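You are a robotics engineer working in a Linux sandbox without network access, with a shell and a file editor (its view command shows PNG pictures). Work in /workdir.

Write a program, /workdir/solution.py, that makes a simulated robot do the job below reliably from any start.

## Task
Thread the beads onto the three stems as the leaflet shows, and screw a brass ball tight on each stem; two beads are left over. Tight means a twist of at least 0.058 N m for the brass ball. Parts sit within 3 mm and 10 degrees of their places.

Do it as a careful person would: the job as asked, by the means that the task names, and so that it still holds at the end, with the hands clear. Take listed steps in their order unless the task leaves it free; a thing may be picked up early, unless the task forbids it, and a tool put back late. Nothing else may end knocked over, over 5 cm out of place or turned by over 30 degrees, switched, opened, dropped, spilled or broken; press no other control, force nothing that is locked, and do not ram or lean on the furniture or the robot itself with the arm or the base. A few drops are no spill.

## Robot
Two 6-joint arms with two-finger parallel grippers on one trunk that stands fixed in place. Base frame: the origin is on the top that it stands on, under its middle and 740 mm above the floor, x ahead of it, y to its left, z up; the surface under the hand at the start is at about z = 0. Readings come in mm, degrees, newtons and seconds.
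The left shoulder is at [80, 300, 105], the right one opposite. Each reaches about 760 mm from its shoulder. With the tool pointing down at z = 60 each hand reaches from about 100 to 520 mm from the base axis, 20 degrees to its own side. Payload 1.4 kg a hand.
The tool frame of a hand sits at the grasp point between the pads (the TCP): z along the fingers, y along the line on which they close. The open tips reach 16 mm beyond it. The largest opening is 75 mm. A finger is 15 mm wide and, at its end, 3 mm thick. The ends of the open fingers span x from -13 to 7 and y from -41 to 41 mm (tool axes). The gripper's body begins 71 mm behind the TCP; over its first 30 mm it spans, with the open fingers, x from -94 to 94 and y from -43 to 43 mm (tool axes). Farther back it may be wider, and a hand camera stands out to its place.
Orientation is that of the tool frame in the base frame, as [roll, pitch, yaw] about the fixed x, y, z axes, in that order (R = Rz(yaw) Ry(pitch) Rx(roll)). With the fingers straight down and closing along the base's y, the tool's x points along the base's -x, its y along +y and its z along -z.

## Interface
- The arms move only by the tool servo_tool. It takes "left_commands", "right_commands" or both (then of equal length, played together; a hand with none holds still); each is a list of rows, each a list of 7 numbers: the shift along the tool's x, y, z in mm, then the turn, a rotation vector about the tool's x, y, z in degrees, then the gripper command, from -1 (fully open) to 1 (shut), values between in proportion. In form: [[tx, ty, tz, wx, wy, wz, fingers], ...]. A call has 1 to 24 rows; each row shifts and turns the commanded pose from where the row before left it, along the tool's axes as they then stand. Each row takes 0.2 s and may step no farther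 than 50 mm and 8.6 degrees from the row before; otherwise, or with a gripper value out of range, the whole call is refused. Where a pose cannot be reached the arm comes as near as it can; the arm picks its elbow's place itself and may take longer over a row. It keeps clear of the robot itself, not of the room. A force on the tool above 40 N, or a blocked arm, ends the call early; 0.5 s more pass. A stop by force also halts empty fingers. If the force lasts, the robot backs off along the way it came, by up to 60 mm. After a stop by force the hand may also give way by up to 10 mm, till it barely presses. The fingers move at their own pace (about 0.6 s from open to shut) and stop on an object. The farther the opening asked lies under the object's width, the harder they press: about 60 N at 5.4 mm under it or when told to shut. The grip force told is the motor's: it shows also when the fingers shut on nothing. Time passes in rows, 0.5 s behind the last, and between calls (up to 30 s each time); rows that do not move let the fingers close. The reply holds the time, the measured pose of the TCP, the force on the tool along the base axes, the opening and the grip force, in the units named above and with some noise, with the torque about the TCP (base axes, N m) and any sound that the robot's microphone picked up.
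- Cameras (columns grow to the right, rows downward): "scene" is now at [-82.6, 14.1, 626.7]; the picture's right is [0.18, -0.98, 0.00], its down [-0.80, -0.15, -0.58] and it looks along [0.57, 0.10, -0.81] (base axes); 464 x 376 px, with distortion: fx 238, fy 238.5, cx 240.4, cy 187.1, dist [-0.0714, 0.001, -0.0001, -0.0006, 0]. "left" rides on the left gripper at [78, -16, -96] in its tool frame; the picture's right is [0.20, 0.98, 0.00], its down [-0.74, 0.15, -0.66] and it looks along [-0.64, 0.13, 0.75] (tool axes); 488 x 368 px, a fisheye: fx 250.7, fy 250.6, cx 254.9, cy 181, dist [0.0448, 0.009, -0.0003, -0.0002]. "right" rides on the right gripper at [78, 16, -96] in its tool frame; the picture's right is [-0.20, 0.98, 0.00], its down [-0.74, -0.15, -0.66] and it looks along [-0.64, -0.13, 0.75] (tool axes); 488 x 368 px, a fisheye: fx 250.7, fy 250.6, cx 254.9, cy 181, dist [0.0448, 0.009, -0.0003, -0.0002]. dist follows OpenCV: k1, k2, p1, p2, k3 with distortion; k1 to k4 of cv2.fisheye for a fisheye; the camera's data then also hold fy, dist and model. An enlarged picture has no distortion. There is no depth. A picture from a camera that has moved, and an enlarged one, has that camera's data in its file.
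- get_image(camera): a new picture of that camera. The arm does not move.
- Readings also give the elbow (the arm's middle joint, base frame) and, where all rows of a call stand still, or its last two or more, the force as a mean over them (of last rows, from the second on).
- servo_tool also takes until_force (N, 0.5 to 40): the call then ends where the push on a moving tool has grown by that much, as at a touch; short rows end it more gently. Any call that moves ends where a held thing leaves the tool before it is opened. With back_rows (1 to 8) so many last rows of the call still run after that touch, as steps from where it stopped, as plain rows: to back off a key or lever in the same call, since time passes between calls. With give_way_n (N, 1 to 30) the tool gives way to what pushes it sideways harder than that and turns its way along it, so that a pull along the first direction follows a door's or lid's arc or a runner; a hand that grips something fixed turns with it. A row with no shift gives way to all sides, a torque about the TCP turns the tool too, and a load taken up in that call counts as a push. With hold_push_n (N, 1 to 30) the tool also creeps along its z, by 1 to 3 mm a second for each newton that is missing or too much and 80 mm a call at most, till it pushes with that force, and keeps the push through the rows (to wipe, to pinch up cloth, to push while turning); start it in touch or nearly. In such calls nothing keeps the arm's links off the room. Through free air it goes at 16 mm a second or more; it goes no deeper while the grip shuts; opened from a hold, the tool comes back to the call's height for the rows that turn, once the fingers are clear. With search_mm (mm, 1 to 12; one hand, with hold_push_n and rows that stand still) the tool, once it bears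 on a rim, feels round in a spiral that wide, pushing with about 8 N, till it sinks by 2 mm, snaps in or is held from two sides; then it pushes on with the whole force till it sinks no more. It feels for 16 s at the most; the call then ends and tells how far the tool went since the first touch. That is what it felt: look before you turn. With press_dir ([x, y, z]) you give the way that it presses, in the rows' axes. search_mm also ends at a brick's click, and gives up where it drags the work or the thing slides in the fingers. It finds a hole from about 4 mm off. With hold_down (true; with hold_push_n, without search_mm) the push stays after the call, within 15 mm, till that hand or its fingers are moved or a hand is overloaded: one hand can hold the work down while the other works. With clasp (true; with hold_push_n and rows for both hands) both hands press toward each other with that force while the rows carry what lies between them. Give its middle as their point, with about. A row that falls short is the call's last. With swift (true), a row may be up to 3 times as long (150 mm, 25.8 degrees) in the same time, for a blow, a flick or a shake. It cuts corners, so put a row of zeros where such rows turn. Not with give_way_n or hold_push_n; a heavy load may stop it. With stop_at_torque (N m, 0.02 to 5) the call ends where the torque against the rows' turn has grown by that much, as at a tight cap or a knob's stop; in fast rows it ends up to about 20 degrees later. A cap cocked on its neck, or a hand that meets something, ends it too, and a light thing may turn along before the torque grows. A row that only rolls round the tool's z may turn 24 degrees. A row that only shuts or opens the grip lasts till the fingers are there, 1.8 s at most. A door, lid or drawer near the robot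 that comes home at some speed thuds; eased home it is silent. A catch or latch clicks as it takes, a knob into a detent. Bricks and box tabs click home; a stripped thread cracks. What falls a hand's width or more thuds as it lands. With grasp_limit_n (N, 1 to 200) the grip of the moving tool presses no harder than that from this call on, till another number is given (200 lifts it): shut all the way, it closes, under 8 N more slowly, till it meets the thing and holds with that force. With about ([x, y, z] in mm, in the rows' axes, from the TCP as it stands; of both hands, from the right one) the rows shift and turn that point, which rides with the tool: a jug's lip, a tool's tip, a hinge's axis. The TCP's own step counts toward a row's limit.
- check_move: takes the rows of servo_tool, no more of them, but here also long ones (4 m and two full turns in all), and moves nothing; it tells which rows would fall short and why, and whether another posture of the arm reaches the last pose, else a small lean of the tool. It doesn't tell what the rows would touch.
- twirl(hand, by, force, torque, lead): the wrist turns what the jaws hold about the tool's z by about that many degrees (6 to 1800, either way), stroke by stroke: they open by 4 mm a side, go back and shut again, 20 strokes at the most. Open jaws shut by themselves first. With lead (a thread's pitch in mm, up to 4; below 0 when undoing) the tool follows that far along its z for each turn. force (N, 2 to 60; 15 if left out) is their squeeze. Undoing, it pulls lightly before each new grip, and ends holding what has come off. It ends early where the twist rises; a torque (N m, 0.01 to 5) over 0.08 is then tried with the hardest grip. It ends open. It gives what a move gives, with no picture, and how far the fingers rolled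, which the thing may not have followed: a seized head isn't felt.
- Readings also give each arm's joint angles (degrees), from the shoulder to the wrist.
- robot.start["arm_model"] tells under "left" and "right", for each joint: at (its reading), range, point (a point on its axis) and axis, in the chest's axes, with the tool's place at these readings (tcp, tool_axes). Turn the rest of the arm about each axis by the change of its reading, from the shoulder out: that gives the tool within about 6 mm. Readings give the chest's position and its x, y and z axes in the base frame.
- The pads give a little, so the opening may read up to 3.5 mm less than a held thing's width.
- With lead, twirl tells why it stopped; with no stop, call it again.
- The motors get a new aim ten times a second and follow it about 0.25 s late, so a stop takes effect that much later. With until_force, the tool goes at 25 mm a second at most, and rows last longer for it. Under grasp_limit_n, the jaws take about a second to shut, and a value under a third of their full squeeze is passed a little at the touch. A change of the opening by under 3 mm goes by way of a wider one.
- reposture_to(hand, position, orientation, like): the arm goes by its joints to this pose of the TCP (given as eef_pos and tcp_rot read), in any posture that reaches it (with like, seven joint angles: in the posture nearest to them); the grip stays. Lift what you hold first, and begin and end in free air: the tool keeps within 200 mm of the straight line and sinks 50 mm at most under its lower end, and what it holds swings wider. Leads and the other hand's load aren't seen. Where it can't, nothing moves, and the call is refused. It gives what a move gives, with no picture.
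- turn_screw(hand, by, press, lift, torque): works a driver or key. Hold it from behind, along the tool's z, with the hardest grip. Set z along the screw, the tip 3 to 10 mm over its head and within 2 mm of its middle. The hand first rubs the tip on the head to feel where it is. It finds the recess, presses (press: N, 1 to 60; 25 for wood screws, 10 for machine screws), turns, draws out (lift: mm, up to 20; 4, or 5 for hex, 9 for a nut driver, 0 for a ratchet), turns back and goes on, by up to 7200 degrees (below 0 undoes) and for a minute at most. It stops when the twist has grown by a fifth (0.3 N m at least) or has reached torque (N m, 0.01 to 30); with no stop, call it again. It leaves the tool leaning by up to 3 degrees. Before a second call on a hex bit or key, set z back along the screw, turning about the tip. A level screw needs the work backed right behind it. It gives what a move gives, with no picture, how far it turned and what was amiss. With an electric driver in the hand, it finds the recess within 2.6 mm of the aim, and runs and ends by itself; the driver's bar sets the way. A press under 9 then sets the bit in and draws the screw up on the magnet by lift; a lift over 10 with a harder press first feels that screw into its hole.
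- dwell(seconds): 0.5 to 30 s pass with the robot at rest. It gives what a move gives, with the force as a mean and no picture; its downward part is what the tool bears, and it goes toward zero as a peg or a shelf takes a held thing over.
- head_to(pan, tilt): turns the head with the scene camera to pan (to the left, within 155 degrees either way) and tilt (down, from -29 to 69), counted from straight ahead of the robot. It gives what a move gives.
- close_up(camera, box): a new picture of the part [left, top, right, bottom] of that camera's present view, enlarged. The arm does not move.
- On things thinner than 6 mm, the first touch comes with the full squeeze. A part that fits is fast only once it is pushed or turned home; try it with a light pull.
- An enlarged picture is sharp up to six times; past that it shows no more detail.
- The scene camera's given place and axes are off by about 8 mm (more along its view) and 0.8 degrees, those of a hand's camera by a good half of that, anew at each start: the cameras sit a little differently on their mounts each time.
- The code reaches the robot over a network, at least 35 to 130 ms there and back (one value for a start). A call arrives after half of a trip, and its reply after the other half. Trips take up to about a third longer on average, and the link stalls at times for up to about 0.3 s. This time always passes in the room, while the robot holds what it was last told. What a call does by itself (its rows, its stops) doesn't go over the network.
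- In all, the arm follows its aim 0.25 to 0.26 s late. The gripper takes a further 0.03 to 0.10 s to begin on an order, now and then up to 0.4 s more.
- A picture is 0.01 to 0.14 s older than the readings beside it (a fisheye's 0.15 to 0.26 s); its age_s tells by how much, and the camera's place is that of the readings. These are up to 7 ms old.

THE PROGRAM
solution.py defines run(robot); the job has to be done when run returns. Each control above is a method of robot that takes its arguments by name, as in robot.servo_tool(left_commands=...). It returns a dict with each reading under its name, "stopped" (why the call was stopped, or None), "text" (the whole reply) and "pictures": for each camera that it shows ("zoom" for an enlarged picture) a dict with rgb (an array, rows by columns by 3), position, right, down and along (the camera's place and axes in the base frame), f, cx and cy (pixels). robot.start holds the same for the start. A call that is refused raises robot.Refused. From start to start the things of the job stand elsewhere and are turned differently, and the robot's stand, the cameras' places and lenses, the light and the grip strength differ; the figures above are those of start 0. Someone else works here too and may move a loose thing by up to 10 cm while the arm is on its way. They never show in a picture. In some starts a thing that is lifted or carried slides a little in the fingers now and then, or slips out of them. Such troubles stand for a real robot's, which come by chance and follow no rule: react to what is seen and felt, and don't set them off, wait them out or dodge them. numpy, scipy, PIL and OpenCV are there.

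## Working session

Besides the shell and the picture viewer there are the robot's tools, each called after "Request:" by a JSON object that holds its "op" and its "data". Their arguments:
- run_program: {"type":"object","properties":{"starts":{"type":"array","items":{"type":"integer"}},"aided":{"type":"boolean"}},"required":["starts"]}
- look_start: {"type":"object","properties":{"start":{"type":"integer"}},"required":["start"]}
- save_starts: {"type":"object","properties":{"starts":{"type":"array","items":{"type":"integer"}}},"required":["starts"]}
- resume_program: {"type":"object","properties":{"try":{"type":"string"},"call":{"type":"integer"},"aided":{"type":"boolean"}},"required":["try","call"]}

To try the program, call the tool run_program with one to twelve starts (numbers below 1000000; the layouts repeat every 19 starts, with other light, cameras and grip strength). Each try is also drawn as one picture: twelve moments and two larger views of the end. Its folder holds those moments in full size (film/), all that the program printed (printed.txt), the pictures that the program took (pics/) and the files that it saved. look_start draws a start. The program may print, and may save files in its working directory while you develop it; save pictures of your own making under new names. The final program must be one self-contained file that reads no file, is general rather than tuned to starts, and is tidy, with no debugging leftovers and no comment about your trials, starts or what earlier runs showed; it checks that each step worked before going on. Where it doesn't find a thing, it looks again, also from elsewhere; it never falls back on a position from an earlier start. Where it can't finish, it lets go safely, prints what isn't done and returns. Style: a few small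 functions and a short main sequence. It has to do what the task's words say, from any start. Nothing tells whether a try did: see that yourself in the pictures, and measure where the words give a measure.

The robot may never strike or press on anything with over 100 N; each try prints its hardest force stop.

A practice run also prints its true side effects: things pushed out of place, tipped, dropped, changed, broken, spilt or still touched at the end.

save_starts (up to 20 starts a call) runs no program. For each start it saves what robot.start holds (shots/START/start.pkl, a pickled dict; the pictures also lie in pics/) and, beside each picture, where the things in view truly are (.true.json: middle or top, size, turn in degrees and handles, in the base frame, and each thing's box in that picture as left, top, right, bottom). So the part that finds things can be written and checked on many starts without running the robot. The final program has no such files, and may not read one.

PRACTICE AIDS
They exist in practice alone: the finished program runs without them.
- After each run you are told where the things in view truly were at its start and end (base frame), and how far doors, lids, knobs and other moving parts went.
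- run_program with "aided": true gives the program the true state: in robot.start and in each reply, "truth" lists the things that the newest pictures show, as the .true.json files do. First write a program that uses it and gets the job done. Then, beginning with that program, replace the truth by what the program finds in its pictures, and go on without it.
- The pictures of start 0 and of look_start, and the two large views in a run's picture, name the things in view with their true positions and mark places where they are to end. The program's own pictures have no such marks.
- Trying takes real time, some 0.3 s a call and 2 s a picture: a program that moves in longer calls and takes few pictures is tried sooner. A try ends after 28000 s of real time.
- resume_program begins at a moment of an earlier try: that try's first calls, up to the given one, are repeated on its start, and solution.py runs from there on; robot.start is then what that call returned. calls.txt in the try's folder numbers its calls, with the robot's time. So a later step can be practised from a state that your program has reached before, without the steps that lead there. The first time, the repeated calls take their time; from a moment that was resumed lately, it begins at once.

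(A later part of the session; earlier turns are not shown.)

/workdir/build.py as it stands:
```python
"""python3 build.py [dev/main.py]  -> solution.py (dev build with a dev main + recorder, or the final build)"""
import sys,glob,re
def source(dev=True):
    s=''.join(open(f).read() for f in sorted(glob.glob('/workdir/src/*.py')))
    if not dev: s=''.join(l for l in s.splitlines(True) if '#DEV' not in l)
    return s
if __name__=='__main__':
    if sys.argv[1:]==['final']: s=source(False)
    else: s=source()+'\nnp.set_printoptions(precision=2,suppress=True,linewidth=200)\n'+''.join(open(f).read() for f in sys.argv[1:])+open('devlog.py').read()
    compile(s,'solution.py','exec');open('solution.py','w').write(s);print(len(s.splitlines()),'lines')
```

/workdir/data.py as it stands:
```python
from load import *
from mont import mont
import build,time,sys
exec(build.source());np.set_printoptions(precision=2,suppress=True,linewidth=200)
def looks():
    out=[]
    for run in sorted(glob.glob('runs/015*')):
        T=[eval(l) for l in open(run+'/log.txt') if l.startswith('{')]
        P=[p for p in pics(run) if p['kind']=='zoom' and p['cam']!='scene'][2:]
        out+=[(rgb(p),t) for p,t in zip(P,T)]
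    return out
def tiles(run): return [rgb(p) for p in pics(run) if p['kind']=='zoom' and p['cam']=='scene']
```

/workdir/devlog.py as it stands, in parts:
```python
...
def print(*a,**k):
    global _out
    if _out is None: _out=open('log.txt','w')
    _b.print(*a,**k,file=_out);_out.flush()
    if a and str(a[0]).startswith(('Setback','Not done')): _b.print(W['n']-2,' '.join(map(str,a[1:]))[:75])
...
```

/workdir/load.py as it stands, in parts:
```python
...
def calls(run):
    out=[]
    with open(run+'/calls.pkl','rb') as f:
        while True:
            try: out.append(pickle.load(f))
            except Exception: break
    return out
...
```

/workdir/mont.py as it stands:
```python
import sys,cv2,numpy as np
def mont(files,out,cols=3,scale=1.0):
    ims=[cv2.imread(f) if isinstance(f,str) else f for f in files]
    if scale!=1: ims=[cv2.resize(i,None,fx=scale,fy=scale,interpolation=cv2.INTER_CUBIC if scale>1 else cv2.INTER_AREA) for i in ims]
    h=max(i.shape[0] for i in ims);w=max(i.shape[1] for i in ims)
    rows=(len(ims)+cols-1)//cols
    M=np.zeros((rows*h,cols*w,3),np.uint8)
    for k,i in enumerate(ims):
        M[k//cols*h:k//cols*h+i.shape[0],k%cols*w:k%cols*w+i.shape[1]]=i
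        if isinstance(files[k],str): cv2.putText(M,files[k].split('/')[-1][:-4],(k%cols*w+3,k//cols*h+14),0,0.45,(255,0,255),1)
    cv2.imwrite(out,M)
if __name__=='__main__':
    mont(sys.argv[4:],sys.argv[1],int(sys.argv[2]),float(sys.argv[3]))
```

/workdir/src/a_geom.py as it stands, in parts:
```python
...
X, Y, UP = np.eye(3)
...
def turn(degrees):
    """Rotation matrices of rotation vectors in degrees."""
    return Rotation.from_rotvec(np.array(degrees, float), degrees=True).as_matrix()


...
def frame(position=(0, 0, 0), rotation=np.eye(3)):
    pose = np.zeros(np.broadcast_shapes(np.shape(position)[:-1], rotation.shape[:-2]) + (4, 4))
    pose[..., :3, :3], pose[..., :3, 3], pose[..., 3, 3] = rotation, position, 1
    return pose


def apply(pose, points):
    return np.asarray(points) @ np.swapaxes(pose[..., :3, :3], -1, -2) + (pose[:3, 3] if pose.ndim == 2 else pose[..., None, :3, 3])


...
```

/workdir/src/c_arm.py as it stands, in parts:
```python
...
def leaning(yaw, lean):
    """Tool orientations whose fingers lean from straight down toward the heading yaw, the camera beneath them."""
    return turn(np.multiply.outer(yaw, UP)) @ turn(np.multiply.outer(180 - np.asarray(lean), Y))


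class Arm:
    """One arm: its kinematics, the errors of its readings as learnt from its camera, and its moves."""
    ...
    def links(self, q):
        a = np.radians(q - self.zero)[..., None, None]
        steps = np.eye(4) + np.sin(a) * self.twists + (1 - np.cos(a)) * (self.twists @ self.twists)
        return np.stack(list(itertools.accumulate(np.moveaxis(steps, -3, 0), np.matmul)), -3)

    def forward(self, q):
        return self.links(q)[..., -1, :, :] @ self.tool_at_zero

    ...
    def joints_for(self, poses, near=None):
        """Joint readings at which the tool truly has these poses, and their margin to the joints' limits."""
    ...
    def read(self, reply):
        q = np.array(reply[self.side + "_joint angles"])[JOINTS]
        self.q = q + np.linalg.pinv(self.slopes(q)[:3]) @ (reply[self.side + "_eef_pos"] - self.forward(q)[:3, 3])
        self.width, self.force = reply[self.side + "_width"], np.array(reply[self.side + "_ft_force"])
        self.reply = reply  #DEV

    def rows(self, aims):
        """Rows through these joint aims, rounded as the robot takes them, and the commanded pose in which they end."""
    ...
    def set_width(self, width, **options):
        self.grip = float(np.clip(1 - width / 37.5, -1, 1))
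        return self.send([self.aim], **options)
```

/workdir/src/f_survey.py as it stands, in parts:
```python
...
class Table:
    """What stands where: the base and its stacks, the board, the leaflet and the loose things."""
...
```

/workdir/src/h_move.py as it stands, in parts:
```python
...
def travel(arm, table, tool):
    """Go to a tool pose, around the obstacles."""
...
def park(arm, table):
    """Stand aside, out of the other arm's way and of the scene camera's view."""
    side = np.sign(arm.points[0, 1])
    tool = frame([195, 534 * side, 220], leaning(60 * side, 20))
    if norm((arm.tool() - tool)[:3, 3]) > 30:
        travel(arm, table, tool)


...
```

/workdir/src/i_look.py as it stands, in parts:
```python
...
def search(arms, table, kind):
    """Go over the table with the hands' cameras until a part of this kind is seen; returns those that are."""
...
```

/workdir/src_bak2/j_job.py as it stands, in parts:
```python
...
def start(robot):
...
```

```bash
cd /workdir && cat src/i_*.py src/j_*.py
```

```text
# ---------------------------------------------------------------- looks

def survey(arms, table):
    """Find the base, the leaflet and the loose things with the scene camera."""
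    robot = arms[0].robot
    for arm in arms:
        park(arm, table)
    lens = robot.get_image(camera="scene")["pictures"]["scene"]
    eye = camera_pose(lens) if table.eye is None else table.eye

    def zoom(middle, half):
        return close_up(robot, "scene", lens, apply(inv(eye), middle + grid((-1, 1), (-1, 1), (-1, 1)) * half))
    tiles = [zoom(middle, (125, 185, 0)) for middle in grid((190, 400), (330, 0, -330), [10])]
    middle = dark_block(plan_view(tiles, eye)[0])
    picture = zoom(middle + 60 * UP, (65, 125, 65))
    found = fit_base(picture, eye, middle, np.zeros(picture["rgb"].shape[:2], np.uint8))
    if not found:
        raise Setback("the base is not to be seen")
    plan, missed = plan_view(tiles, found[1])
    if table.eye is None:
        table.board, table.leaflet = found[0], leaflet_foot(plan, found[0])
    table.base, table.eye = found
    table.note_things(plan, missed | cover(plan, [apply(inv(camera_pose(plan)), limb) for arm in arms for limb in arm.limbs()]))
    print("survey", table.base[:3, 3], rotvec(table.base[:3, :3]), len(table.sightings), [(s[0].kind, s[0].centre.round(), round(s[0].score), round(angle(s[0].pose[:3, 2], UP))) for s in table.sightings])  #DEV
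    import os; os.makedirs("fits", exist_ok=True); SHOWN.append("plan"); cv2.imwrite(f"fits/{len(SHOWN):03d}_plan.jpg", plan["rgb"][..., ::-1])  #DEV


def visit(arms, table, place, distance, slant, count=1):
    """Bring a hand's camera to so many viewpoints of a place, one after the other; yields the arm."""
    for arm, tool in viewpoints(arms, table, place, distance, slant):
        make_way(arms, arm, table)
        if can_reach(arm, table, tool):
            travel(arm, table, tool)
            yield arm
            count -= 1
        if not count:
            return


def search(arms, table, kind):
    """Go over the table with the hands' cameras until a part of this kind is seen; returns those that are."""
    for place in sorted(grid((160, 320, 480), range(-340, 341, 170), [10]), key=lambda place: norm(place - table.base[:3, 3])):
        for arm in visit(arms, table, place, 330, 20):
            table.note_things(*plan_view([hand_picture(arm, place + grid((-80, 80), (-85, 85), [0]), 12)], arm.camera()))
            if table.loose(kind):
                return table.loose(kind)
    raise Setback(f"no {' '.join(kind)} is to be seen")


def calibrate(arm, table):
    """Learn how the arm's readings err, from its own fingertips and from the base seen from several sides."""
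    side = np.sign(arm.points[0, 1])
    travel(arm, table, frame([300, 300 * side, 220], leaning(0, 40)))
    mounts = views = 0
    for width in (70, 50, 60, 40):
        if mounts < 2:
            arm.set_width(width)
            mounts += calibrate_mount(arm)
    for yaw, distance, height, lean in ((50, 120, 200, 25), (75, 170, 130, 35), (20, 100, 210, 20), (45, 20, 200, 25), (35, 140, 190, 30), (60, 90, 200, 25)):
        tool = frame(table.base[:3, 3] + turn(-side * yaw * UP) @ [-distance, 0, height], leaning(-side * yaw, lean))
        if views < 4 and arm.joints_for(tool)[1] > 3:
            travel(arm, table, tool)
            views += calibrate_on_base(arm, table.base, (20, 8, 3, 2) if views else (70, 25, 8, 3, 2), table.threaded())
    print("calibrated", arm.side, mounts, views, arm.errors)  #DEV
    if not mounts or views < 3:
        raise Setback(f"the {arm.side} hand's camera doesn't make out its fingers and the base")


def sight_base(arm, table):
    """Check that the base is where it was, and correct the arm's errors by it."""
    hiding = table.threaded() + ([apply(arm.tool() @ arm.held.pose, 1.15 * POINTS[arm.held.shape])] if arm.held else [])
    if not any(calibrate_on_base(arm, table.base, reaches, hiding) for reaches in ((16, 8, 3, 2), (6, 3, 2), (30, 12, 6, 3, 2))):
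        raise Setback("the base is not where it was")


def look_at(arm, table, thing):
    """Renew a thing's sighting from close by; returns it and how far above its resting place the hand sees it."""
    picture, camera = hand_picture(arm, [thing.centre], 35), arm.camera()
    scale, hidden = picture["f"] / apply(inv(camera), thing.centre)[2], finger_mask(arm, picture)
    seen = [(on_plane(picture, camera, middle, thing.centre[2]), colour) for colour, mask in colour_masks(picture, scale).items()
            for middle in patches(mask & (hidden == 0), scale)]

    def aside(place):
        return norm(np.cross(place - thing.centre, unit(thing.centre - camera[:3, 3])))
    place, colour = min([s for s in seen if aside(s[0]) < 25], default=(thing.centre, thing.kind[0]),
                        key=lambda s: aside(s[0]) + 25 * (not may_look(thing.kind, s[1])))
    places = [place] + [thing.centre] * bool(aside(place) > 4)
    things = recognise(picture, camera, hidden, table.guesses(colour, camera[:3, 3], places, 18), ON_TABLE)
    sketch(picture, camera, things[0], "look", len(seen), things[0].centre - thing.centre, round(angle(things[0].pose[:3, 2], UP)), [(" ".join(t.kind), round(t.score)) for t in things])  #DEV
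    CHECK(arm, things[0], "look", thing)  #DEV
    table.forget(thing)
    if things[0].score < CLEAR:
        raise Setback(f"the {' '.join(thing.kind)} is no longer where it was")
    rise = things[0].settle()
    table.add(things)
    return things, np.clip(rise, -5, 6)


def look_in_hand(arm):
    """Measure anew how the held part lies between the pads, where it can only slide and turn about their line."""
    held = arm.held
    picture, camera = hand_picture(arm, [apply(arm.tool(), held.centre)], 24), arm.mount()
    near = int(camera[1, 3] > 0)
    hidden = cv2.dilate(cover(picture, [apply(inv(camera), solids(arm.width)[near]) for solids in (fingertips, finger_roots)]), np.ones((7, 7)))
    rotation, play = held.pose[:3, :3], 3
    if held.shape == "cube":
        rotation, play = rotation @ swing(np.round(rotation[1] * 0.75), rotation[1]), 1
    centres = (held.centre + np.outer((0, -3.5, 3.5), unit(held.centre - camera[:3, 3]))) * [1, 0, 1] + 0.2 * Y
    guesses = frame(centres[:, None], turn(np.outer(sorted(range(-64, 65, 8), key=abs), Y)) @ rotation).reshape(-1, 4, 4)
    thing = recognise(picture, camera, hidden, {held.kind: guesses}, (4, 0.3, 4, play, 15, play))[0]
    CHECK(arm, thing, "hand", held)  #DEV
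    sketch(picture, camera, thing, "in hand", round(thing.score), thing.centre, "moved", thing.centre - held.centre, round(angle(thing.pose[:3, 2], held.pose[:3, 2]), 1))  #DEV
    if thing.score < CLEAR:
        raise Setback(f"the {' '.join(held.kind)} is not to be seen between the fingers")
    arm.held = thing


def on_stem(arm, table, kind, place):
    """The part that the hand's camera sees near a place on a stem, or None; both are in the base's frame."""
    picture, camera = hand_picture(arm, [apply(table.base, place)], 24), inv(table.base) @ arm.camera()
    guesses = frame(place, RESTING[kind[1]][:15 if kind[1] == "cube" else 1])
    thing = recognise(picture, camera, finger_mask(arm, picture), {kind: guesses}, (1.5, 1.5, 3, 6, 6, 20))[0]
    sketch(picture, camera, thing, "on stem", round(thing.score), thing.centre - place)  #DEV
    return thing if thing.score > 1.5 * CLEAR else None
def sketch(picture, camera, thing, tag, *values):  #DEV
    pose = inv(camera) @ thing.pose; none = np.zeros(picture["rgb"].shape[:2], np.uint8)  #DEV
    pixels = np.vstack([outline(picture, points, pose, none, 6)[1] for points, _ in features(thing.shape, pose)])  #DEV
    DEBUG[:] = [pixels, np.ones(len(pixels))]; show(picture, tag, *values)  #DEV
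def CHECK(*a): pass  #DEV


# ---------------------------------------------------------------- the job

ATTEMPTS = 6
TIGHT = 0.08  # N m of twist at which a stroke ends


def choose(arms, table, things, stem):
    """One of these things and the best way to take it, with the other arm parked; the way is None if there is none."""
    for thing in things:
        for way in itertools.islice(plans(arms, table, thing, stem), 100):
            make_way(arms, way.arm, table)
            if can_reach(way.arm, table, approach(way.tool), way.tool):
                return thing, way
    return things[0], None


def go_to_part(arms, table, kind, stem):
    """Bring a hand above a loose part of this kind, seen from there; returns the part, the way to take it and its rise."""
    seen, rise = [], 0
    for _ in range(8):
        things = sorted(table.loose(kind) or search(arms, table, kind), key=lambda thing: thing not in seen)
        thing, way = choose(arms, table, things, stem)
        if not way and thing in seen:
            raise Setback(f"there is no way to take the {' '.join(kind)}")
        if not way:
            for arm in visit(arms, table, thing.centre, 180, 40):
                seen, rise = look_at(arm, table, thing)
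            continue
        print("  plan", thing.centre, round(angle(thing.pose[:3, 2], UP)), way.arm.side, round(way.cost, 1), np.round([yaw_of(way.tool), lean_of(way.tool)]), apply(inv(way.tool), thing.centre), way.width)  #DEV
        step = inv(way.arm.tool()) @ approach(way.tool)
        if thing in seen and norm(step[:3, 3]) < 20 and norm(rotvec(step[:3, :3])) < 25:
            return thing, way, rise
        way.arm.set_width(WIDTHS[thing.shape] + 14)
        travel(way.arm, table, approach(way.tool))
        seen, rise = look_at(way.arm, table, thing)
    raise Setback(f"the {' '.join(kind)} doesn't come into clear view")


def come_down(arm, tool, point, tolerance):
    """Go down to a tool pose near the table, the last millimetres slowly."""
    straight(arm, shifted(tool, 5 * UP))
    nudge(arm, point, apply(tool, point) + 5 * UP, np.array([tolerance, tolerance, 4]))
    nudge(arm, point, apply(tool, point), np.array([tolerance, tolerance, 1]))


def grasp(table, thing, way, rise):
    """Take a thing and lift it clear."""
    arm, tool = way.arm, shifted(way.tool, rise * UP)
    if abs(arm.width - way.width) > 2:
        arm.set_width(way.width)
    if norm((arm.tool() - approach(tool))[:3, 3]) > 6:
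        straight(arm, approach(tool), 20)
    come_down(arm, tool, apply(inv(way.tool), thing.centre), 1.6)
    grip = inv(arm.tool()) @ shifted(thing.pose, rise * UP)
    shut_on(arm, thing.shape)
    arm.held = Thing(thing.kind, grip)
    table.forget(thing)
    straight(arm, approach(tool))
    look_in_hand(arm)


def let_go(arm, spare):
    arm.set_width(WIDTHS[arm.held.shape] + spare)
    arm.held = None


def set_down(arm, table):
    """Put the held part on a free spot, on end if that can be done."""
    held, spot = arm.held, free_spot(arm, table)
    for tilts in landing_tilts(held.shape):
        tools, costs = on_spot(arm, table, held.shape, held.pose, spot, tilts)
        for tool in tools[np.argsort(costs)[:min(np.isfinite(costs).sum(), 20)]]:
            if can_reach(arm, table, approach(tool), tool):
                print("  set down", spot, round(angle((tool @ held.pose)[:3, 2], UP)), np.round([yaw_of(tool), lean_of(tool)]))  #DEV
                travel(arm, table, approach(tool))
                come_down(arm, tool, held.centre, 5)
                let_go(arm, 10)
                straight(arm, approach(tool))
                return table.add([Thing(held.kind, tool @ held.pose, CLEAR)])
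    raise Setback(f"there is no way to set the {' '.join(held.kind)} down")


def fetch(arms, table, kind, stem):
    """Take a part so that it can go onto a stem, by way of the table if it lies badly; returns the arm that holds it."""
    for _ in range(4):
        thing, way, rise = go_to_part(arms, table, kind, stem)
        grasp(table, thing, way, rise)
        if over_stem(way.arm, table, thing.shape, way.arm.held.pose, stem)[1].min() < np.inf:
            return way.arm
        set_down(way.arm, table)
    raise Setback(f"the {' '.join(kind)} won't stand on end")


def mouth(arm):
    """The lower end of the held part's hole, in the tool's frame."""
    return apply(arm.held.pose, BOTTOM[arm.held.shape] * np.sign((arm.tool() @ arm.held.pose)[2, 2]) * UP)


def line_up(arm, table, stem, offset):
    """Bring the held part's hole just above a stem's tip, so that the shoulder's arc leads onto it; returns whether it did."""
    tip = table.tip(stem)
    tools, costs = over_stem(arm, table, arm.held.shape, arm.held.pose, stem)
    if costs.min() == np.inf:
        raise Setback(f"the {' '.join(arm.held.kind)} lies askew in the fingers")
    tool = tools[np.argmin(costs + way_cost(arm, tools) / 2)]
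    print("  hover", np.round([yaw_of(tool), lean_of(tool)]))  #DEV
    travel(arm, table, shifted(tool, (max(STEM_TIPS[:, 2]) + 20 - tip[2]) * UP))
    sight_base(arm, table)
    straight(arm, shifted(tool, GAP * UP))
    sight_base(arm, table)
    look_in_hand(arm)
    point = mouth(arm) + offset * unit(arm.held.centre - arm.mount()[:3, 3])
    at, arc_way = apply(arm.tool(), point), jacobian(lambda q: apply(arm.tool(q), point), arm.q)[:, 1]
    goal = tip - 1.5 * UP + arc_way * (at[2] - tip[2] + 1.5) / arc_way[2]
    print("   tilt", round(angle((arm.tool() @ arm.held.pose)[:3, 2], UP), 1), "gap", round(at[2] - tip[2], 1))  #DEV
    level = abs((arm.tool() @ arm.held.pose)[2, 2]) > 0.995
    return level and at[2] > tip[2] + 2 and norm(goal - at) < 9 and nudge(arm, point, goal, np.array([0.6, 0.6, 20]))


def thread(arm, table, stem):
    """Lower the held part over a stem; where it meets the tip, try nearer to the camera and farther from it."""
    tip, depth, offsets = table.tip(stem), THREADED[arm.held.shape], [0, -2, 2]
    for _ in range(5):
        if offsets and line_up(arm, table, stem, offsets[0]):
            lower(arm, mouth(arm), tip[2] - depth)
            look_in_hand(arm)
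            miss = apply(arm.tool(), mouth(arm)) - tip
            print("   threaded", miss, round(angle((arm.tool() @ arm.held.pose)[:3, 2], UP), 1))  #DEV
            if norm(miss[:2]) < 4 and miss[2] < -0.6 * depth and abs((arm.tool() @ arm.held.pose)[2, 2]) > 0.96:
                return
            straight(arm, shifted(arm.tool(), (2 * GAP - miss[2]) * UP), 6)
            offsets.pop(0)
    raise Setback(f"the {' '.join(arm.held.kind)} doesn't go onto its stem")


def note_on_stem(lookers, table, kind, stem):
    """Add a part to a stem's stack if one of these arms sees it there; returns whether one did."""
    place = table.next_place(stem, kind[1])
    for arm in lookers:
        thing = on_stem(arm, table, kind, place + 3.5 * UP * (kind == BALL))
        if thing:
            table.stacks[stem].append(Thing(kind, frame(place, thing.pose[:3, :3])))
            return True
    return False


def put_on_stem(arms, table, again, kind, stem):
    """Take a part, put it on its stem and see that it is there."""
    def others():
        return visit(arms, table, apply(table.base, table.next_place(stem, kind[1])), 180, 45, 2)
    if again and note_on_stem(others(), table, kind, stem):
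        return
    arm = fetch(arms, table, kind, stem)
    thread(arm, table, stem)
    let_go(arm, 12)
    straight(arm, shifted(arm.tool(), 35 * UP))
    if not note_on_stem(itertools.chain([arm], others()), table, kind, stem):
        raise Setback(f"the {' '.join(kind)} is not on its stem")


def turn_until_tight(arm, table, stem, end):
    """Turn the ball between the fingers clockwise, stroke by stroke, until two strokes in a row end early on the twist."""
    firm = 0
    for stroke in range(36):
        swivel(arm, table, stem, end + STROKE)
        print("   stroke", stroke, apply(arm.tool(), PAD_MIDDLE) - table.tip(stem), arm.aim - arm.q)  #DEV
        shut_on(arm, "ball", SQUEEZE + 2 * max(stroke - 22, 0))
        try:
            rose = swivel(arm, table, stem, end, stop_at_torque=TIGHT)
        finally:
            print("   turned", round(end + STROKE - yaw_of(arm.tool())), apply(arm.tool(), PAD_MIDDLE) - table.tip(stem), arm.reply[arm.side + "_ft_torque"])  #DEV
            arm.set_width(WIDTHS["ball"] + 11)
        firm = firm + 1 if rose and yaw_of(arm.tool()) > end + STROKE - 45 else 0
        if firm == 2:
            return
    raise Setback("the brass ball doesn't get tight")


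def tighten(arms, table, again, kind, stem):
    """Screw the ball on a stem tight and see that it bears on the beads."""
    arm, end = best_stroke(arms, table, stem)
    tools = around_ball(table, stem, end + np.arange(0, STROKE + 1, 10))
    tool = tools[np.argmin(np.abs(tools[:, :3, 1] @ table.base[:3, 0]))]
    print("  strokes", arm.side, end, round(yaw_of(tool)))  #DEV
    make_way(arms, arm, table)
    arm.set_width(WIDTHS["ball"] + 11)
    travel(arm, table, shifted(tool, 50 * UP))
    sight_base(arm, table)
    straight(arm, shifted(tool, 22 * UP))
    sight_base(arm, table)
    straight(arm, tool)
    turn_until_tight(arm, table, stem, end)
    swivel(arm, table, stem, yaw_of(tool))
    straight(arm, shifted(tool, 30 * UP))
    sight_base(arm, table)
    place = table.stacks[stem][-1].centre
    ball = on_stem(arm, table, kind, place)
    if not ball or ball.centre[2] > place[2] + 2.5:
        raise Setback("the brass ball doesn't bear on the beads")


def get_ready(arms, table, again):
    """Find everything and learn the arms' errors."""
    if table.eye is None:
        arms[0].robot.head_to(pan=(0, 10, -10)[again % 3], tilt=58)
    survey(arms, table)
    for arm in arms:
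        calibrate(arm, table)
        park(arm, table)


def clear_hands(arms, table):
    """Lift the hands, see how things stand, and put down what is still held."""
    for arm in arms:
        if arm.held and arm.width < WIDTHS[arm.held.shape] - 6:
            let_go(arm, 14)
        if arm.tool()[2, 3] < 180:
            straight(arm, shifted(arm.tool(), 30 * UP))
    if table.eye is not None:
        survey(arms, table)
    for arm in arms:
        if arm.held:
            set_down(arm, table)


def persist(arms, table, step, *what):
    """Carry out a step, anew after each setback; returns whether it was done."""
    for again in range(ATTEMPTS):
        try:
            STEP(arms, table, step, what, again)  #DEV
            if again:
                clear_hands(arms, table)
            step(arms, table, again, *what)
            return True
        except (Setback, arms[0].robot.Refused) as why:
            print("Setback:", why)
    return False


def stand_clear(arms, table, again):
    """Put down what is still held and park both hands."""
    if any(arm.held or arm.tool()[2, 3] < 150 for arm in arms):
        clear_hands(arms, table)
    for arm in arms:
        park(arm, table)


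def run(robot):
    arms, table = [Arm(robot, side) for side in ("left", "right")], Table()
    steps = [(put_on_stem, kind, stem) for stem in range(3) for kind in STACKS[stem]]
    steps += [(step, BALL, stem) for stem in (2, 0, 1) for step in (put_on_stem, tighten)]  # the lowest first, for room
    steps = CUT(steps)  #DEV
    if persist(arms, table, get_ready):
        while steps and persist(arms, table, *steps[0]):
            steps.pop(0)
    persist(arms, table, stand_clear)
    for step, kind, stem in steps:
        print("Not done: the", *kind, "is not", "tight on" if step is tighten else "on", "the", ("left", "middle", "right")[stem], "stem")
def STEP(*a): pass  #DEV
def CUT(steps): return steps  #DEV
```

```bash
cd /workdir && grep -h "check_move" runs/025_start*/printed.txt | cut -c1-220 | sed 's/[0-9]\+/N/g' | sort | uniq -c | sort -rn | head -12; grep -h "check_move" runs/025_start75/printed.txt | head -3; cat devlog.py; cat rp.py; cat t_plan.py
```

```text
# ---- practice-only recording wrapper ----
import builtins as _b, pickle as _pk, time as _t, traceback as _tb
_out=None
def print(*a,**k):
    global _out
    if _out is None: _out=open('log.txt','w')
    _b.print(*a,**k,file=_out);_out.flush()
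    if a and str(a[0]).startswith(('Setback','Not done')): _b.print(W['n']-2,' '.join(map(str,a[1:]))[:75])
class _Rec:
    def __init__(s,r):
        s._r=r;s.start=r.start;s.Refused=r.Refused;s.n=0;s.f=open('calls.pkl','wb');s._put('start',{},r.start)
    def _put(s,name,k,r):
        d={a:b for a,b in r.items() if a!='pictures'}
        d['pictures']={c:{a:b for a,b in p.items() if a!='rgb'} for c,p in r.get('pictures',{}).items()}
        _pk.dump((s.n,name,k,d),s.f);s.f.flush()
    def __getattr__(s,name):
        f=getattr(s._r,name)
        def g(**k):
            r=f(**k);s.n+=1;s.truth=r.get('truth',[]);s._put(name,k,r)
            for l in r.get('text','').splitlines():
                if 'sound' in l.lower() or 'heard' in l.lower() or 'microphone' in l.lower(): print('   SOUND',l)
            return r
        return g
_run=run
def run(robot):
    global REC
    t=_t.time();REC=_Rec(robot)
    try: _run(REC)
    except Exception: print(_tb.format_exc());_b.print(_tb.format_exc()[-600:])
    _b.print('real s',round(_t.time()-t),_t.strftime('%H:%M:%S'))
"""replay helpers: L=looks_of(run); arm,table=world_of(run,L[i])"""
exec(open('data.py').read())
def looks_of(run):
    out=[]
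    with open(run+'/looks.pkl','rb') as f:
        while True:
            try: out.append(pickle.load(f))
            except Exception: return out
_P={}
def world_of(run,l):
    if run not in _P: _P[run]=(calls(run)[0][3],{p['n']:p for p in pics(run) if p['kind']=='zoom'})
    start,P=_P[run];pic=rgb(P[l['n']])
    class R:
        def close_up(**k): return {'pictures':{'zoom':pic}}
    for c,p in start['pictures'].items(): p['rgb']=np.zeros((376,464,3) if c=='scene' else (368,488,3),np.uint8)
    R.start=start;a=Arm(R,l['side']);a.q,a.errors,a.width=l['q'],l['errors'],l['width']
    t=Table();t.base,t.board=l['base'],l['board'];t.stacks=[[Thing(*x) for x in s] for s in l.get('stacks',[[],[],[]])];return a,t,pic
exec(open('data.py').read())
class R: start=pickle.load(open('shots/0/start.pkl','rb'))
arms=[Arm(R,s) for s in ('left','right')]
LAY=pickle.load(open('layouts.pkl','rb'))
def world(k):
    p=pickle.load(open(f'shots/{k}/start.pkl','rb'))['pictures']['scene'];pl,_=plan_view([p],camera_pose(p));m=dark_block(pl)
    B=np.array([min((315,265),key=lambda x:abs(x-m[0]-7)),min((55,5,-45,-95,-145),key=lambda y:abs(y-m[1])),0.])
    tb=Table();tb.base=tb.board=frame(B);tb.leaflet=frame(B+[198,0,0]);rng=np.random.default_rng(k)
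    for t in LAY[k]:
        if any(w in t['name'] for w in ('base','board','leaflet')): continue
        kind=tuple(t['name'].split()[:2]);yaw=t['yaw'] if t['tilt']%180==0 or kind[1]=='cube' else rng.uniform(0,360)
        if kind[1]=='disc' and t['tilt']%180: 
            d=np.subtract(t['centre'],B+[34,0,0]);yaw=(0 if d[0]>0 else 180) if abs(d[0])>127 else 90*np.sign(d[1])
        th=Thing(kind,frame(np.array(t['centre'])+3.5*UP*(kind==BALL),turn(yaw*UP)@turn(min(t['tilt'],180-t['tilt'])*Y)),99)
        if t['tilt']%180==0: th.settle()
        tb.sightings.append([th])
    return tb
def desc(T): return (round(np.degrees(np.arctan2(-T[0,1],T[1,1]))),round(np.degrees(np.arctan2(-T[2,0],-T[2,2]))))
def one(k):
    tb=world(k);out=[];t0=time.time()
    for stem,kind in [(s,x) for s in range(3) for x in STACKS[s]]+[(s,BALL) for s in (2,0,1)]:
        L=tb.loose(kind)
        if not L and kind==BALL: L=[Thing(BALL,frame([150,0,16.3]),99)];tb.sightings.append(L)
        if L:
            th=L[0]
            for it in range(4):
                w=next(plans(arms,tb,th,stem),None);tb.forget(th)
                s=f"  {kind} {th.centre} tilt {angle(th.pose[:3,2],UP):.0f}"
                if not w: out.append(s+' NONE');break
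                g=inv(w.tool)@th.pose;P,pc=over_stem(w.arm,tb,th.shape,g,stem);aside=pc.min()==np.inf
                if aside:
                    spot=free_spot(w.arm,tb)
                    for tilts in landing_tilts(th.shape):
                        P,pc=on_spot(w.arm,tb,th.shape,g,spot,tilts)
                        if pc.min()<np.inf: break
                P=P[pc.argmin()]
                if w.cost>8 or aside or it:
                    out.append(s+f" cost {w.cost:.1f} {w.arm.side} {desc(w.tool)} {apply(inv(w.tool),th.centre)} w{w.width-WIDTHS[th.shape]:.0f} -> {desc(P)}"+(f" aside {(P@g)[:3,3]}" if aside else ''))
                if not aside: break
                th=Thing(kind,P@g,99)
                if abs(th.pose[2,2])>0.85: th.pose=frame(th.centre,swing(th.pose[:3,2]*np.sign(th.pose[2,2]),UP)@th.pose[:3,:3])
                th.settle();tb.sightings.append([th])
        tb.stacks[stem].append(Thing(kind,frame(tb.next_place(stem,kind[1]))))
    print(k,round(time.time()-t0),'\n'.join(out),flush=True)
if __name__=='__main__':
    from multiprocessing import Pool
    cv2.setNumThreads(1);Pool(2).map(one,[int(a) for a in sys.argv[1:]] or range(19),1)
```

```bash
cd /workdir && python3 - <<'E'
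import pickle,numpy as np
np.set_printoptions(precision=2,suppress=True,linewidth=200)
s=pickle.load(open('shots/0/start.pkl','rb'))
m=s['arm_model']['left']
for k in m: print(k,np.array(m[k]))
E
ls; ls runs | tail -30; df -h . | tail -1
```

```text
at [ 0.7  25.14  0.   76.79 78.76 89.21  1.08]
range [[-148.  173.]
 [ -88.  118.]
 [   0.    0.]
 [   2.  175.]
 [ -88.   88.]
 [   2.  178.]
 [-118.  118.]]
point [[ 60.  300.  -40.9]
 [ 80.  299.7   0. ]
 [ 80.  299.7   0. ]
 [192.1 298.4 239. ]
 [444.2 295.3 247.1]
 [482.8 294.9 172.6]
 [442.9 294.9 137.8]]
axis [[ 0.    0.   -1.  ]
 [ 0.01  1.    0.  ]
 [ 0.    0.    0.  ]
 [ 0.01  1.    0.  ]
 [ 0.01  1.    0.  ]
 [ 1.   -0.01 -0.01]
 [ 0.01  0.01  1.  ]]
slides [False False False False False False False]
tcp [397.3 292.8   7.4]
tool_axes [[-1.   -0.01  0.01]
 [-0.01  1.   -0.01]
 [-0.01 -0.01 -1.  ]]
base.py
basefits.pkl
basefits2.pkl
build.py
cl.py
col.pkl
data.py
dev
devlog.py
ed.py
first.pkl
fitbase0.py
fitbase1.py
fitbase2.py
fits
fric.pkl
keep.sh
kin.py
kinfit.py
lay.py
layouts.pkl
lg.sh
load.py
mkresume.py
mont.py
pics
rp.py
runs
sb.py
shots
solution.py
src
src_bak1
src_bak2
start0
survey.pkl
t_a.py
t_b.py
t_big.py
t_cal.py
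t_col.py
t_col2.py
t_col3.py
t_drift.py
t_finger.py
t_fric.py
t_fric2.py
t_fric3.py
t_ik.py
t_joint.py
t_looks.py
t_mask.py
t_moves.py
t_near.py
t_noise.py
t_p2.py
t_p3.py
t_plan.py
t_prof.py
t_rec.py
t_stroke.py
t_sur.py
t_tip.py
t_vert.py
t_x.py
tip.npy
v
017_start18
018_start0
018_start1
018_start11
018_start3
019_start0
019_start1
019_start11
019_start3
020_start0
020_start1
020_start11
020_start3
021_start1
022_start1
023_start1
024_start0
024_start11
025_start58
025_start59
025_start60
025_start61
025_start62
025_start64
025_start66
025_start69
025_start71
025_start72
025_start73
025_start75
/dev/vda        252G  2.4G   79G   3% /
```

```bash
cd /workdir && grep -h "check_move" runs/025_start*/log.txt | cut -c1-220 | sed 's/[0-9]\+/N/g' | sort | uniq -c | sort -rn | head -8; python3 - <<'E'
exec(open('data.py').read())
n=0
for c in calls('runs/025_start75'):
    if c[1]=='check_move' and 'fall short' in c[3]['text']:
        n+=1
        if n in (1,50): print(c[3]['text'],list(c[3].keys()))
E
cat data.py load.py; ls runs/025_start75
```

```text
    347    check_move right hand would fall short: row N, N, N, N, N, N, N, N, N, N, N, N, N (row N: the arm would meet the other arm; short by N.N mm and N.N degrees; no clear posture reaches the last pose 
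    266    check_move left hand would fall short: row N, N, N, N, N, N, N, N, N, N, N, N, N (row N: the arm would meet the robot's body; short by N.N mm and N.N degrees; no clear posture reaches the last po
    259    check_move left hand would fall short: row N, N, N, N, N, N, N, N, N, N, N, N, N (row N: the arm would meet the robot's body; short by N.N mm and N.N degrees; no clear posture reaches the last pos
    145    check_move right hand would fall short: row N, N, N, N, N, N (row N: the arm would meet the robot's body; short by N.N mm and N.N degrees; no clear posture reaches the last pose from here)
    111    check_move left hand would fall short: row N, N, N, N, N, N, N, N, N (row N: the arm would meet the robot's body; short by N.N mm and N.N degrees; no clear posture reaches the last pose from here)
     91    check_move left hand would fall short: row N, N, N, N, N, N, N, N, N, N (row N: the arm would meet the robot's body; short by N.N mm and N.N degrees; no clear posture reaches the last pose from here)
     89    check_move left hand would fall short: row N, N, N, N, N, N, N, N, N, N, N, N, N (row N: the arm would meet the robot's body; short by N.N mm and N.N degrees; no clear posture reaches the last pose
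     86    check_move left hand would fall short: row N, N, N, N, N, N, N, N, N, N (row N: the arm would meet the robot's body; short by N.N mm and N.N degrees; no clear posture reaches the last pose from here; 
right hand would fall short: row 12, 13, 14, 15, 16, 17, 18, 19, 20, 21, 22, 23, 24 (row 12: the arm would meet the other arm; short by 16.0 mm and 2.0 degrees; no clear posture reaches the last pose from here) ['stopped', 'text', 'right hand would fall short', 'truth', 'pictures']
right hand would fall short: row 14, 15, 16, 17, 18, 19, 20, 21, 22, 23, 24 (row 14: the arm would meet the other arm; short by 5.0 mm and 1.0 degrees; no clear posture reaches the last pose from here) ['stopped', 'text', 'right hand would fall short', 'truth', 'pictures']
from load import *
from mont import mont
import build,time,sys
exec(build.source());np.set_printoptions(precision=2,suppress=True,linewidth=200)
def looks():
    out=[]
    for run in sorted(glob.glob('runs/015*')):
        T=[eval(l) for l in open(run+'/log.txt') if l.startswith('{')]
        P=[p for p in pics(run) if p['kind']=='zoom' and p['cam']!='scene'][2:]
        out+=[(rgb(p),t) for p,t in zip(P,T)]
    return out
def tiles(run): return [rgb(p) for p in pics(run) if p['kind']=='zoom' and p['cam']=='scene']
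import pickle,glob,cv2,numpy as np,os
def calls(run):
    out=[]
    with open(run+'/calls.pkl','rb') as f:
        while True:
            try: out.append(pickle.load(f))
            except Exception: break
    return out
def pics(run):
    """list of pictures (with rgb, reply, args) in call order"""
    files={}
    C=calls(run);out=[]
    allf=sorted(glob.glob(run+'/kept/*.png'),key=lambda f:int(os.path.basename(f).split('_')[0]))
    later=[f for f in allf if not os.path.basename(f).startswith('000_')]
    k=0;last={}
    for n,name,a,r in C:
        last={**last,**r};r=last
        for c,p in r['pictures'].items():
            p=dict(p)
            if name=='start': f=f'{run}/kept/000_{c}.png'
            else: f=later[k];k+=1
            p.update(file=f,n=n,cam=a.get('camera',c),reply=r,args=a,kind=c);out.append(p)
    return out
def rgb(p):
    if 'rgb' not in p: p['rgb']=cv2.imread(p['file'])[...,::-1].copy()
    return p
calls.pkl
calls.txt
film
film.png
fits
kept
log.txt
looks.pkl
pics
printed.txt
solution.py
states
```

```bash
cd /workdir && cat > dev/probe.py <<'E'
import re
def run(robot):
    arms,table=[Arm(robot,s) for s in ('left','right')],Table()
    for a in arms: park(a,table)
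    arm=arms[0];travel(arm,table,frame([300,300,200],leaning(0,10)));arm.set_width(35)
    out=[]
    rs=np.arange(160,60,-5)
    for az,z,tilt in ((-17,14,0),(-50,14,0),(-17,60,0),(-17,14,15),(-17,14,-15)):
        for yaw in range(-120,121,20):
            for lean in range(-40,41,10):
                R=leaning(az+yaw,lean)@turn(tilt*X);d=turn(az*UP)@X
                tools=frame(np.array([60,300,z])+np.r_[220,rs][:,None]*d,R)
                q,m=arm.joints_for(tools[0]);
                if m<-20: continue
                Q=[q];M=[m]
                for t in tools[1:]:
                    q,m=arm.joints_for(t,q);Q.append(q);M.append(m)
                aims=list(np.linspace(arm.aim,Q[0],5)[1:])+Q[1:]
                try: text=robot.check_move(left_commands=arm.rows(aims)[0].tolist())['text']
                except robot.Refused as e: text='refused '+str(e)
                out.append((az,z,tilt,yaw,lean,np.array(Q[1:]),np.array(M[1:]),text))
        pickle.dump(out,open('probe.pkl','wb'))
E
python3 build.py dev/state.py dev/probe.py
```

```text
1588 lines
```

Request:
{"op": "run_program", "data": {"starts": [0], "aided": true}}

```text
start 0: the program ran to its end; ended at 61 s after 582 calls; force stops 0; side effects: none; picture: runs/026_start0/film.png
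truly, at the start (base frame, mm): orange disc bead middle [255.0, 145.0, 18.0], turned -90.0 degrees; teal round bead middle [179.0, -167.0, 9.0], turned 103.0 degrees; yellow barrel bead middle [449.0, -285.0, 25.0], turned 148.0 degrees; white round bead middle [398.0, -245.0, 21.0], turned -123.0 degrees; red double-cone bead middle [294.0, 108.0, 22.0], turned -169.0 degrees; blue barrel bead middle [308.0, -180.0, 25.0], turned -90.0 degrees; white cube bead middle [312.0, 286.0, 8.0], turned 131.0 degrees; red round bead middle [231.0, 204.0, 21.0], turned -177.0 degrees; teal barrel bead middle [225.0, -233.0, 25.0], turned 24.0 degrees; yellow double-cone bead middle [394.0, 156.0, 22.0], turned 9.0 degrees; teal disc bead middle [343.0, -275.0, 18.0], turned -115.0 degrees; blue cube bead middle [335.0, 176.0, 20.0], turned -101.0 degrees; yellow round bead middle [278.0, -237.0, 21.0], turned 23.0 degrees; white disc bead middle [361.0, -180.0, 18.0], turned -90.0 degrees; orange round bead middle [363.0, 241.0, 21.0], turned -86.0 degrees; brass ball middle [188.0, -47.0, 13.0], turned 0.0 degrees
truly, at the end (base frame, mm): orange disc bead middle [255.0, 145.0, 18.0], turned -90.0 degrees; teal round bead middle [179.0, -167.0, 9.0], turned 103.0 degrees; yellow barrel bead middle [449.0, -285.0, 25.0], turned 148.0 degrees; white round bead middle [398.0, -245.0, 21.0], turned -123.0 degrees; red double-cone bead middle [294.0, 108.0, 22.0], turned -169.0 degrees; blue barrel bead middle [308.0, -180.0, 25.0], turned -90.0 degrees; white cube bead middle [312.0, 286.0, 8.0], turned 131.0 degrees; red round bead middle [231.0, 204.0, 21.0], turned -177.0 degrees; teal barrel bead middle [225.0, -233.0, 25.0], turned 24.0 degrees; yellow double-cone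 bead middle [394.0, 156.0, 22.0], turned 9.0 degrees; teal disc bead middle [343.0, -275.0, 18.0], turned -115.0 degrees; blue cube bead middle [335.0, 176.0, 20.0], turned -101.0 degrees; yellow round bead middle [278.0, -237.0, 21.0], turned 23.0 degrees; white disc bead middle [361.0, -180.0, 18.0], turned -90.0 degrees; orange round bead middle [363.0, 241.0, 21.0], turned -86.0 degrees; brass ball middle [188.0, -47.0, 13.0], turned 0.0 degrees
real s 139 15:25:43
```

```bash
cd /workdir && cat > t_probe.py <<'E'
import pickle,re,numpy as np,collections
D=pickle.load(open('runs/026_start0/probe.pkl','rb'));rs=np.arange(160,60,-5)
T=collections.defaultdict(dict)
def first(text):
    m=re.search(r'fall short: row ([\d, ]+)\(row \d+: ([^;]*)',text)
    if not m: return 99,''
    return int(m.group(1).split(',')[0]),m.group(2)
why=collections.Counter()
for az,z,tilt,yaw,lean,Q,M,text in D:
    f,w=first(text);why[w]+=1
    k=f-5 # index of first failing r
    lim=np.argmax(M<2) if (M<2).any() else 99
    ok=min(k,lim,20)
    T[az,z,tilt][yaw,lean]=('  -  ' if ok<=0 else '%4d%s'%(rs[ok-1],'j' if lim<=k and lim<99 else ' '))
if __name__=='__main__':
    print(why)
    for key,t in T.items():
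        print(key,' '.join('%5d'%l for l in range(-40,41,10)))
        for yaw in range(-120,121,20): print('%12d'%yaw,' '.join(t.get((yaw,l),'     ') for l in range(-40,41,10)))
E
python3 t_probe.py
```

```text
Counter({"the arm would meet the robot's body": 504, 'joint 6 at its end (1 is at the shoulder)': 51, '': 17, 'joint 4 at its end (1 is at the shoulder)': 3})
(-17, 14, 0)   -40   -30   -20   -10     0    10    20    30    40
        -120  155   160   155   150   130   130    -     -        
        -100  120   120   120   120   115   110   115    -     -  
         -80  100   100   100   100   105   105   110   110   135j
         -60  100   105   105    90   100   110   115   115   120 
         -40   95   115   125   135   135   145   135   140   155 
         -20   90   110   130   145    -     -     -     -     -  
           0   85   105   125   145    -     -     -     -     -  
          20   75    85    95   110   125   145   150    -     -  
          40   65    65    70    75    90   100   110   150   160 
          60   65    65    80    95   105   110   120   120   125 
          80   70    85    95   105   110   115   115   110   135j
         100   90   105   110   110   115   115   110    -     -  
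         120  115   120   120   125   125   125    -     -        
(-50, 14, 0)   -40   -30   -20   -10     0    10    20    30    40
        -120   -     -     -     -     -    145    -     -        
        -100   -    150   150   150   145   140   130    -     -  
         -80  155   135   130   130   125   125   125   120   140j
         -60  120   120   125   125   120   120   120   120   120 
         -40  105   115   125   135   135   145   140   135   140 
         -20  100   110   130   145    -     -     -     -     -  
           0   90   105   125   145    -     -     -     -     -  
          20   75    85    95   110   125   145   150    -     -  
          40   65    70    75    80    90   100   110    -     -  
          60   65    65    80    90   105   110   120   130   145 
          80   70    85    95   105   110   120   130   140   145 
         100   90   105   110   115   120   125   130    -     -  
         120  115   120   120   125   125   125    -     -        
(-17, 60, 0)   -40   -30   -20   -10     0    10    20    30    40
        -120  160   135   130   130   125   120    -     -        
        -100  120   105   105   110   110   110   105    -     -  
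         -80   90    95   100   105   110   110   115   115   135j
         -60   85    85    90    95   105   115   120   125   125 
         -40   90    95   100   115   120   120   130   140   125 
         -20   -     95   105   125   145    -     -     -     -  
           0   -     90   105   120   145    -     -     -     -  
          20   -     65    70    75    90   100   140   155    -  
          40   70    75    80    85    95   100   110   120   125 
          60   80    85    90   100   105   110   115   120   125 
          80   90    95   100   105   110   110   115   115   135j
         100  105   105   110   110   110   110   105    -     -  
         120  125   130   130   130   125   120    -     -        
(-17, 14, 15)   -40   -30   -20   -10     0    10    20    30    40
        -120  135   140   140   135   105   110    -     -        
        -100  105   105   105   105    95    95    95    -     -  
         -80   80    80    80    85    90    90    95    95   160j
         -60   80    80    70    80    90    95   100   100   100 
         -40   80    90   100    95   100    95   100   115   125 
         -20   85   100   115   130   145   160    -    150   160 
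           0   90   110   130   145    -     -     -     -     -  
          20   90   105   125   140   155    -     -     -     -  
          40   80    90   100   110   125   140   135    -     -  
          60   75    80    85    95   110   120   130   130   140 
          80   85    95   110   120   125   130   135   130   130j
         100  105   115   125   130   130   135   130    -     -  
         120  135   150   150   145   145    -     -     -        
(-17, 14, -15)   -40   -30   -20   -10     0    10    20    30    40
        -120   -     -     -     -    155    -     -     -        
        -100  140   140   140   140   135   130   130    -     -  
         -80  125   115   115   115   120   125   125   130   130j
         -60  130   135   135   135   130   125   125   140   140 
         -40  115   135   150   160    -     -     -     -     -  
         -20  100   120   140   155    -     -     -     -     -  
           0   80    95   110   130   150    -     -     -     -  
          20   65    65    65    80    90    95   100    -     -  
          40   65    65    65    70    85    95   105   120   125 
          60   65    65    70    80    90    95   100   100   100 
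          80   65    70    80    85    90    95    95    90   160j
         100   75    85    90    90    95    95    95    -     -  
         120   95    95   100   105   105   105    -     -        
```

```bash
cd /workdir && cat t_col.py | head -40; cat > t_fitcol.py <<'E'
exec(open('data.py').read())
from t_probe import D,first,rs
class R: start=pickle.load(open('shots/0/start.pkl','rb'))
arm=Arm(R,'left')
B=[];info=[];OK=[]
for az,z,tilt,yaw,lean,Q,M,text in D:
    f,w=first(text);k=f-5
    if 'body' in w and 0<k<20 and M[k]>0: B.append((Q[k-1]+Q[k])/2);info.append((az,z,tilt,yaw,lean,rs[k]))
    if k>0: OK+=[q for q,m in zip(Q[:k],M) if m>0]
B=np.array(B);OK=np.array(OK);info=np.array(info);print(B.shape,OK.shape)
pickle.dump((B,OK,info),open('bound.pkl','wb'))
def seg(p,a,b):
    d=b-a;t=np.clip(((p-a)*d).sum(-1)/(d*d).sum(-1),0,1);return norm(p-a-t[...,None]*d,axis=-1)
def feats(q):
    L=arm.links(q);P=(L[...,:3,:3]@arm.points[:,:,None])[...,0]+L[...,:3,3];T=arm.forward(q)
    mov={'p4':P[:,3],'p5':P[:,4],'p6':P[:,5],'cam':apply(T,[[78,-16,-96]])[:,0],'body':apply(T,[[-44,0,-90]])[:,0],'tcp':T[:,:3,3],'root':apply(T,[[-90,0,-80]])[:,0]}
    fix={'col':(np.array([60,300,0.]),np.array([60,300,105.])),'up':(P[:,1],P[:,2]),'trunk':(np.zeros(3),700*UP)}
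    return {(m,f):seg(p,*s) for m,p in mov.items() for f,s in fix.items()}
F=feats(B);G=feats(OK)
for k in F: print(k,'ok min %.0f'%G[k].min(),'bound pct',np.percentile(F[k],[0,5,10,25,50,75]).round())
E
python3 t_fitcol.py
```

```text
exec(open('data.py').read())
import re,collections
OUT=[];why=collections.Counter();tails=collections.Counter()
for run in sorted(glob.glob('runs/025*')):
    C=calls(run)
    class R: start=C[0][3]
    for c,p in R.start['pictures'].items(): p['rgb']=None
    A={s:Arm(R,s) for s in('left','right')};seen=set()
    for n,name,k,r in C[1:]:
        if 'left_joint angles' in r:
            for a in A.values(): a.read(r)
        if name!='check_move': continue
        side=list(k)[0].split('_')[0];a=A[side];o=A['left' if side=='right' else 'right']
        P=[a.forward(a.q)]
        for row in k[side+'_commands']: P.append(P[-1]@frame(row[:3],turn(row[3:6])))
        key=(side,*np.round(P[-1][:3].ravel()*([20,20,20,.3]*3)))
        if key in seen: continue
        seen.add(key)
        m=re.search(r'\(row (\d+): ([^;]*); short by ([\d.]+) mm and ([\d.]+) degrees;?([^)]*)',r['text'])
        Q=[a.q]
        for p in P[1:(int(m[1])+1 if m else None)]: Q.append(a.inverse(p,Q[-1])[0])
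        if m: why[m[2]]+=1;tails[re.sub(r'[-\d.]+','#',m[5])]+=1
        OUT.append(dict(run=run,side=side,Q=np.array(Q),why=m and m[2],short=m and (float(m[3]),float(m[4])),other=o.q,last=P[-1],tail=m and m[5],n=len(P)-1))
print(len(OUT),why,tails);pickle.dump(OUT,open('col.pkl','wb'));print(A['left'].points,A['left'].axes,A['left'].zero)
(431, 6) (4868, 6)
('p4', 'col') ok min 138 bound pct [138. 160. 171. 191. 213. 238.]
('p4', 'up') ok min 119 bound pct [118. 142. 149. 164. 179. 197.]
('p4', 'trunk') ok min 79 bound pct [ 78. 175. 206. 261. 312. 365.]
('p5', 'col') ok min 137 bound pct [135. 152. 162. 176. 192. 216.]
('p5', 'up') ok min 119 bound pct [118. 135. 144. 158. 174. 196.]
('p5', 'trunk') ok min 81 bound pct [ 81. 170. 196. 258. 324. 382.]
('p6', 'col') ok min 96 bound pct [ 93. 107. 115. 128. 142. 166.]
('p6', 'up') ok min 77 bound pct [ 75.  87.  96. 109. 123. 146.]
('p6', 'trunk') ok min 123 bound pct [124. 204. 220. 263. 312. 354.]
('cam', 'col') ok min 62 bound pct [ 61.  70.  74.  87. 106. 138.]
('cam', 'up') ok min 46 bound pct [ 44.  54.  57.  64.  94. 127.]
('cam', 'trunk') ok min 122 bound pct [128. 200. 215. 248. 295. 343.]
('body', 'col') ok min 96 bound pct [ 94. 106. 110. 118. 130. 152.]
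('body', 'up') ok min 85 bound pct [ 82.  89.  93. 100. 113. 135.]
('body', 'trunk') ok min 149 bound pct [150. 216. 236. 266. 310. 346.]
('tcp', 'col') ok min 65 bound pct [ 67.  77.  82.  92. 108. 127.]
('tcp', 'up') ok min 64 bound pct [ 66.  90. 100. 113. 126. 141.]
('tcp', 'trunk') ok min 241 bound pct [242. 247. 250. 308. 313. 318.]
('root', 'col') ok min 106 bound pct [104. 115. 122. 139. 159. 186.]
('root', 'up') ok min 90 bound pct [ 89. 100. 109. 126. 146. 174.]
('root', 'trunk') ok min 121 bound pct [122. 186. 205. 242. 323. 381.]
```

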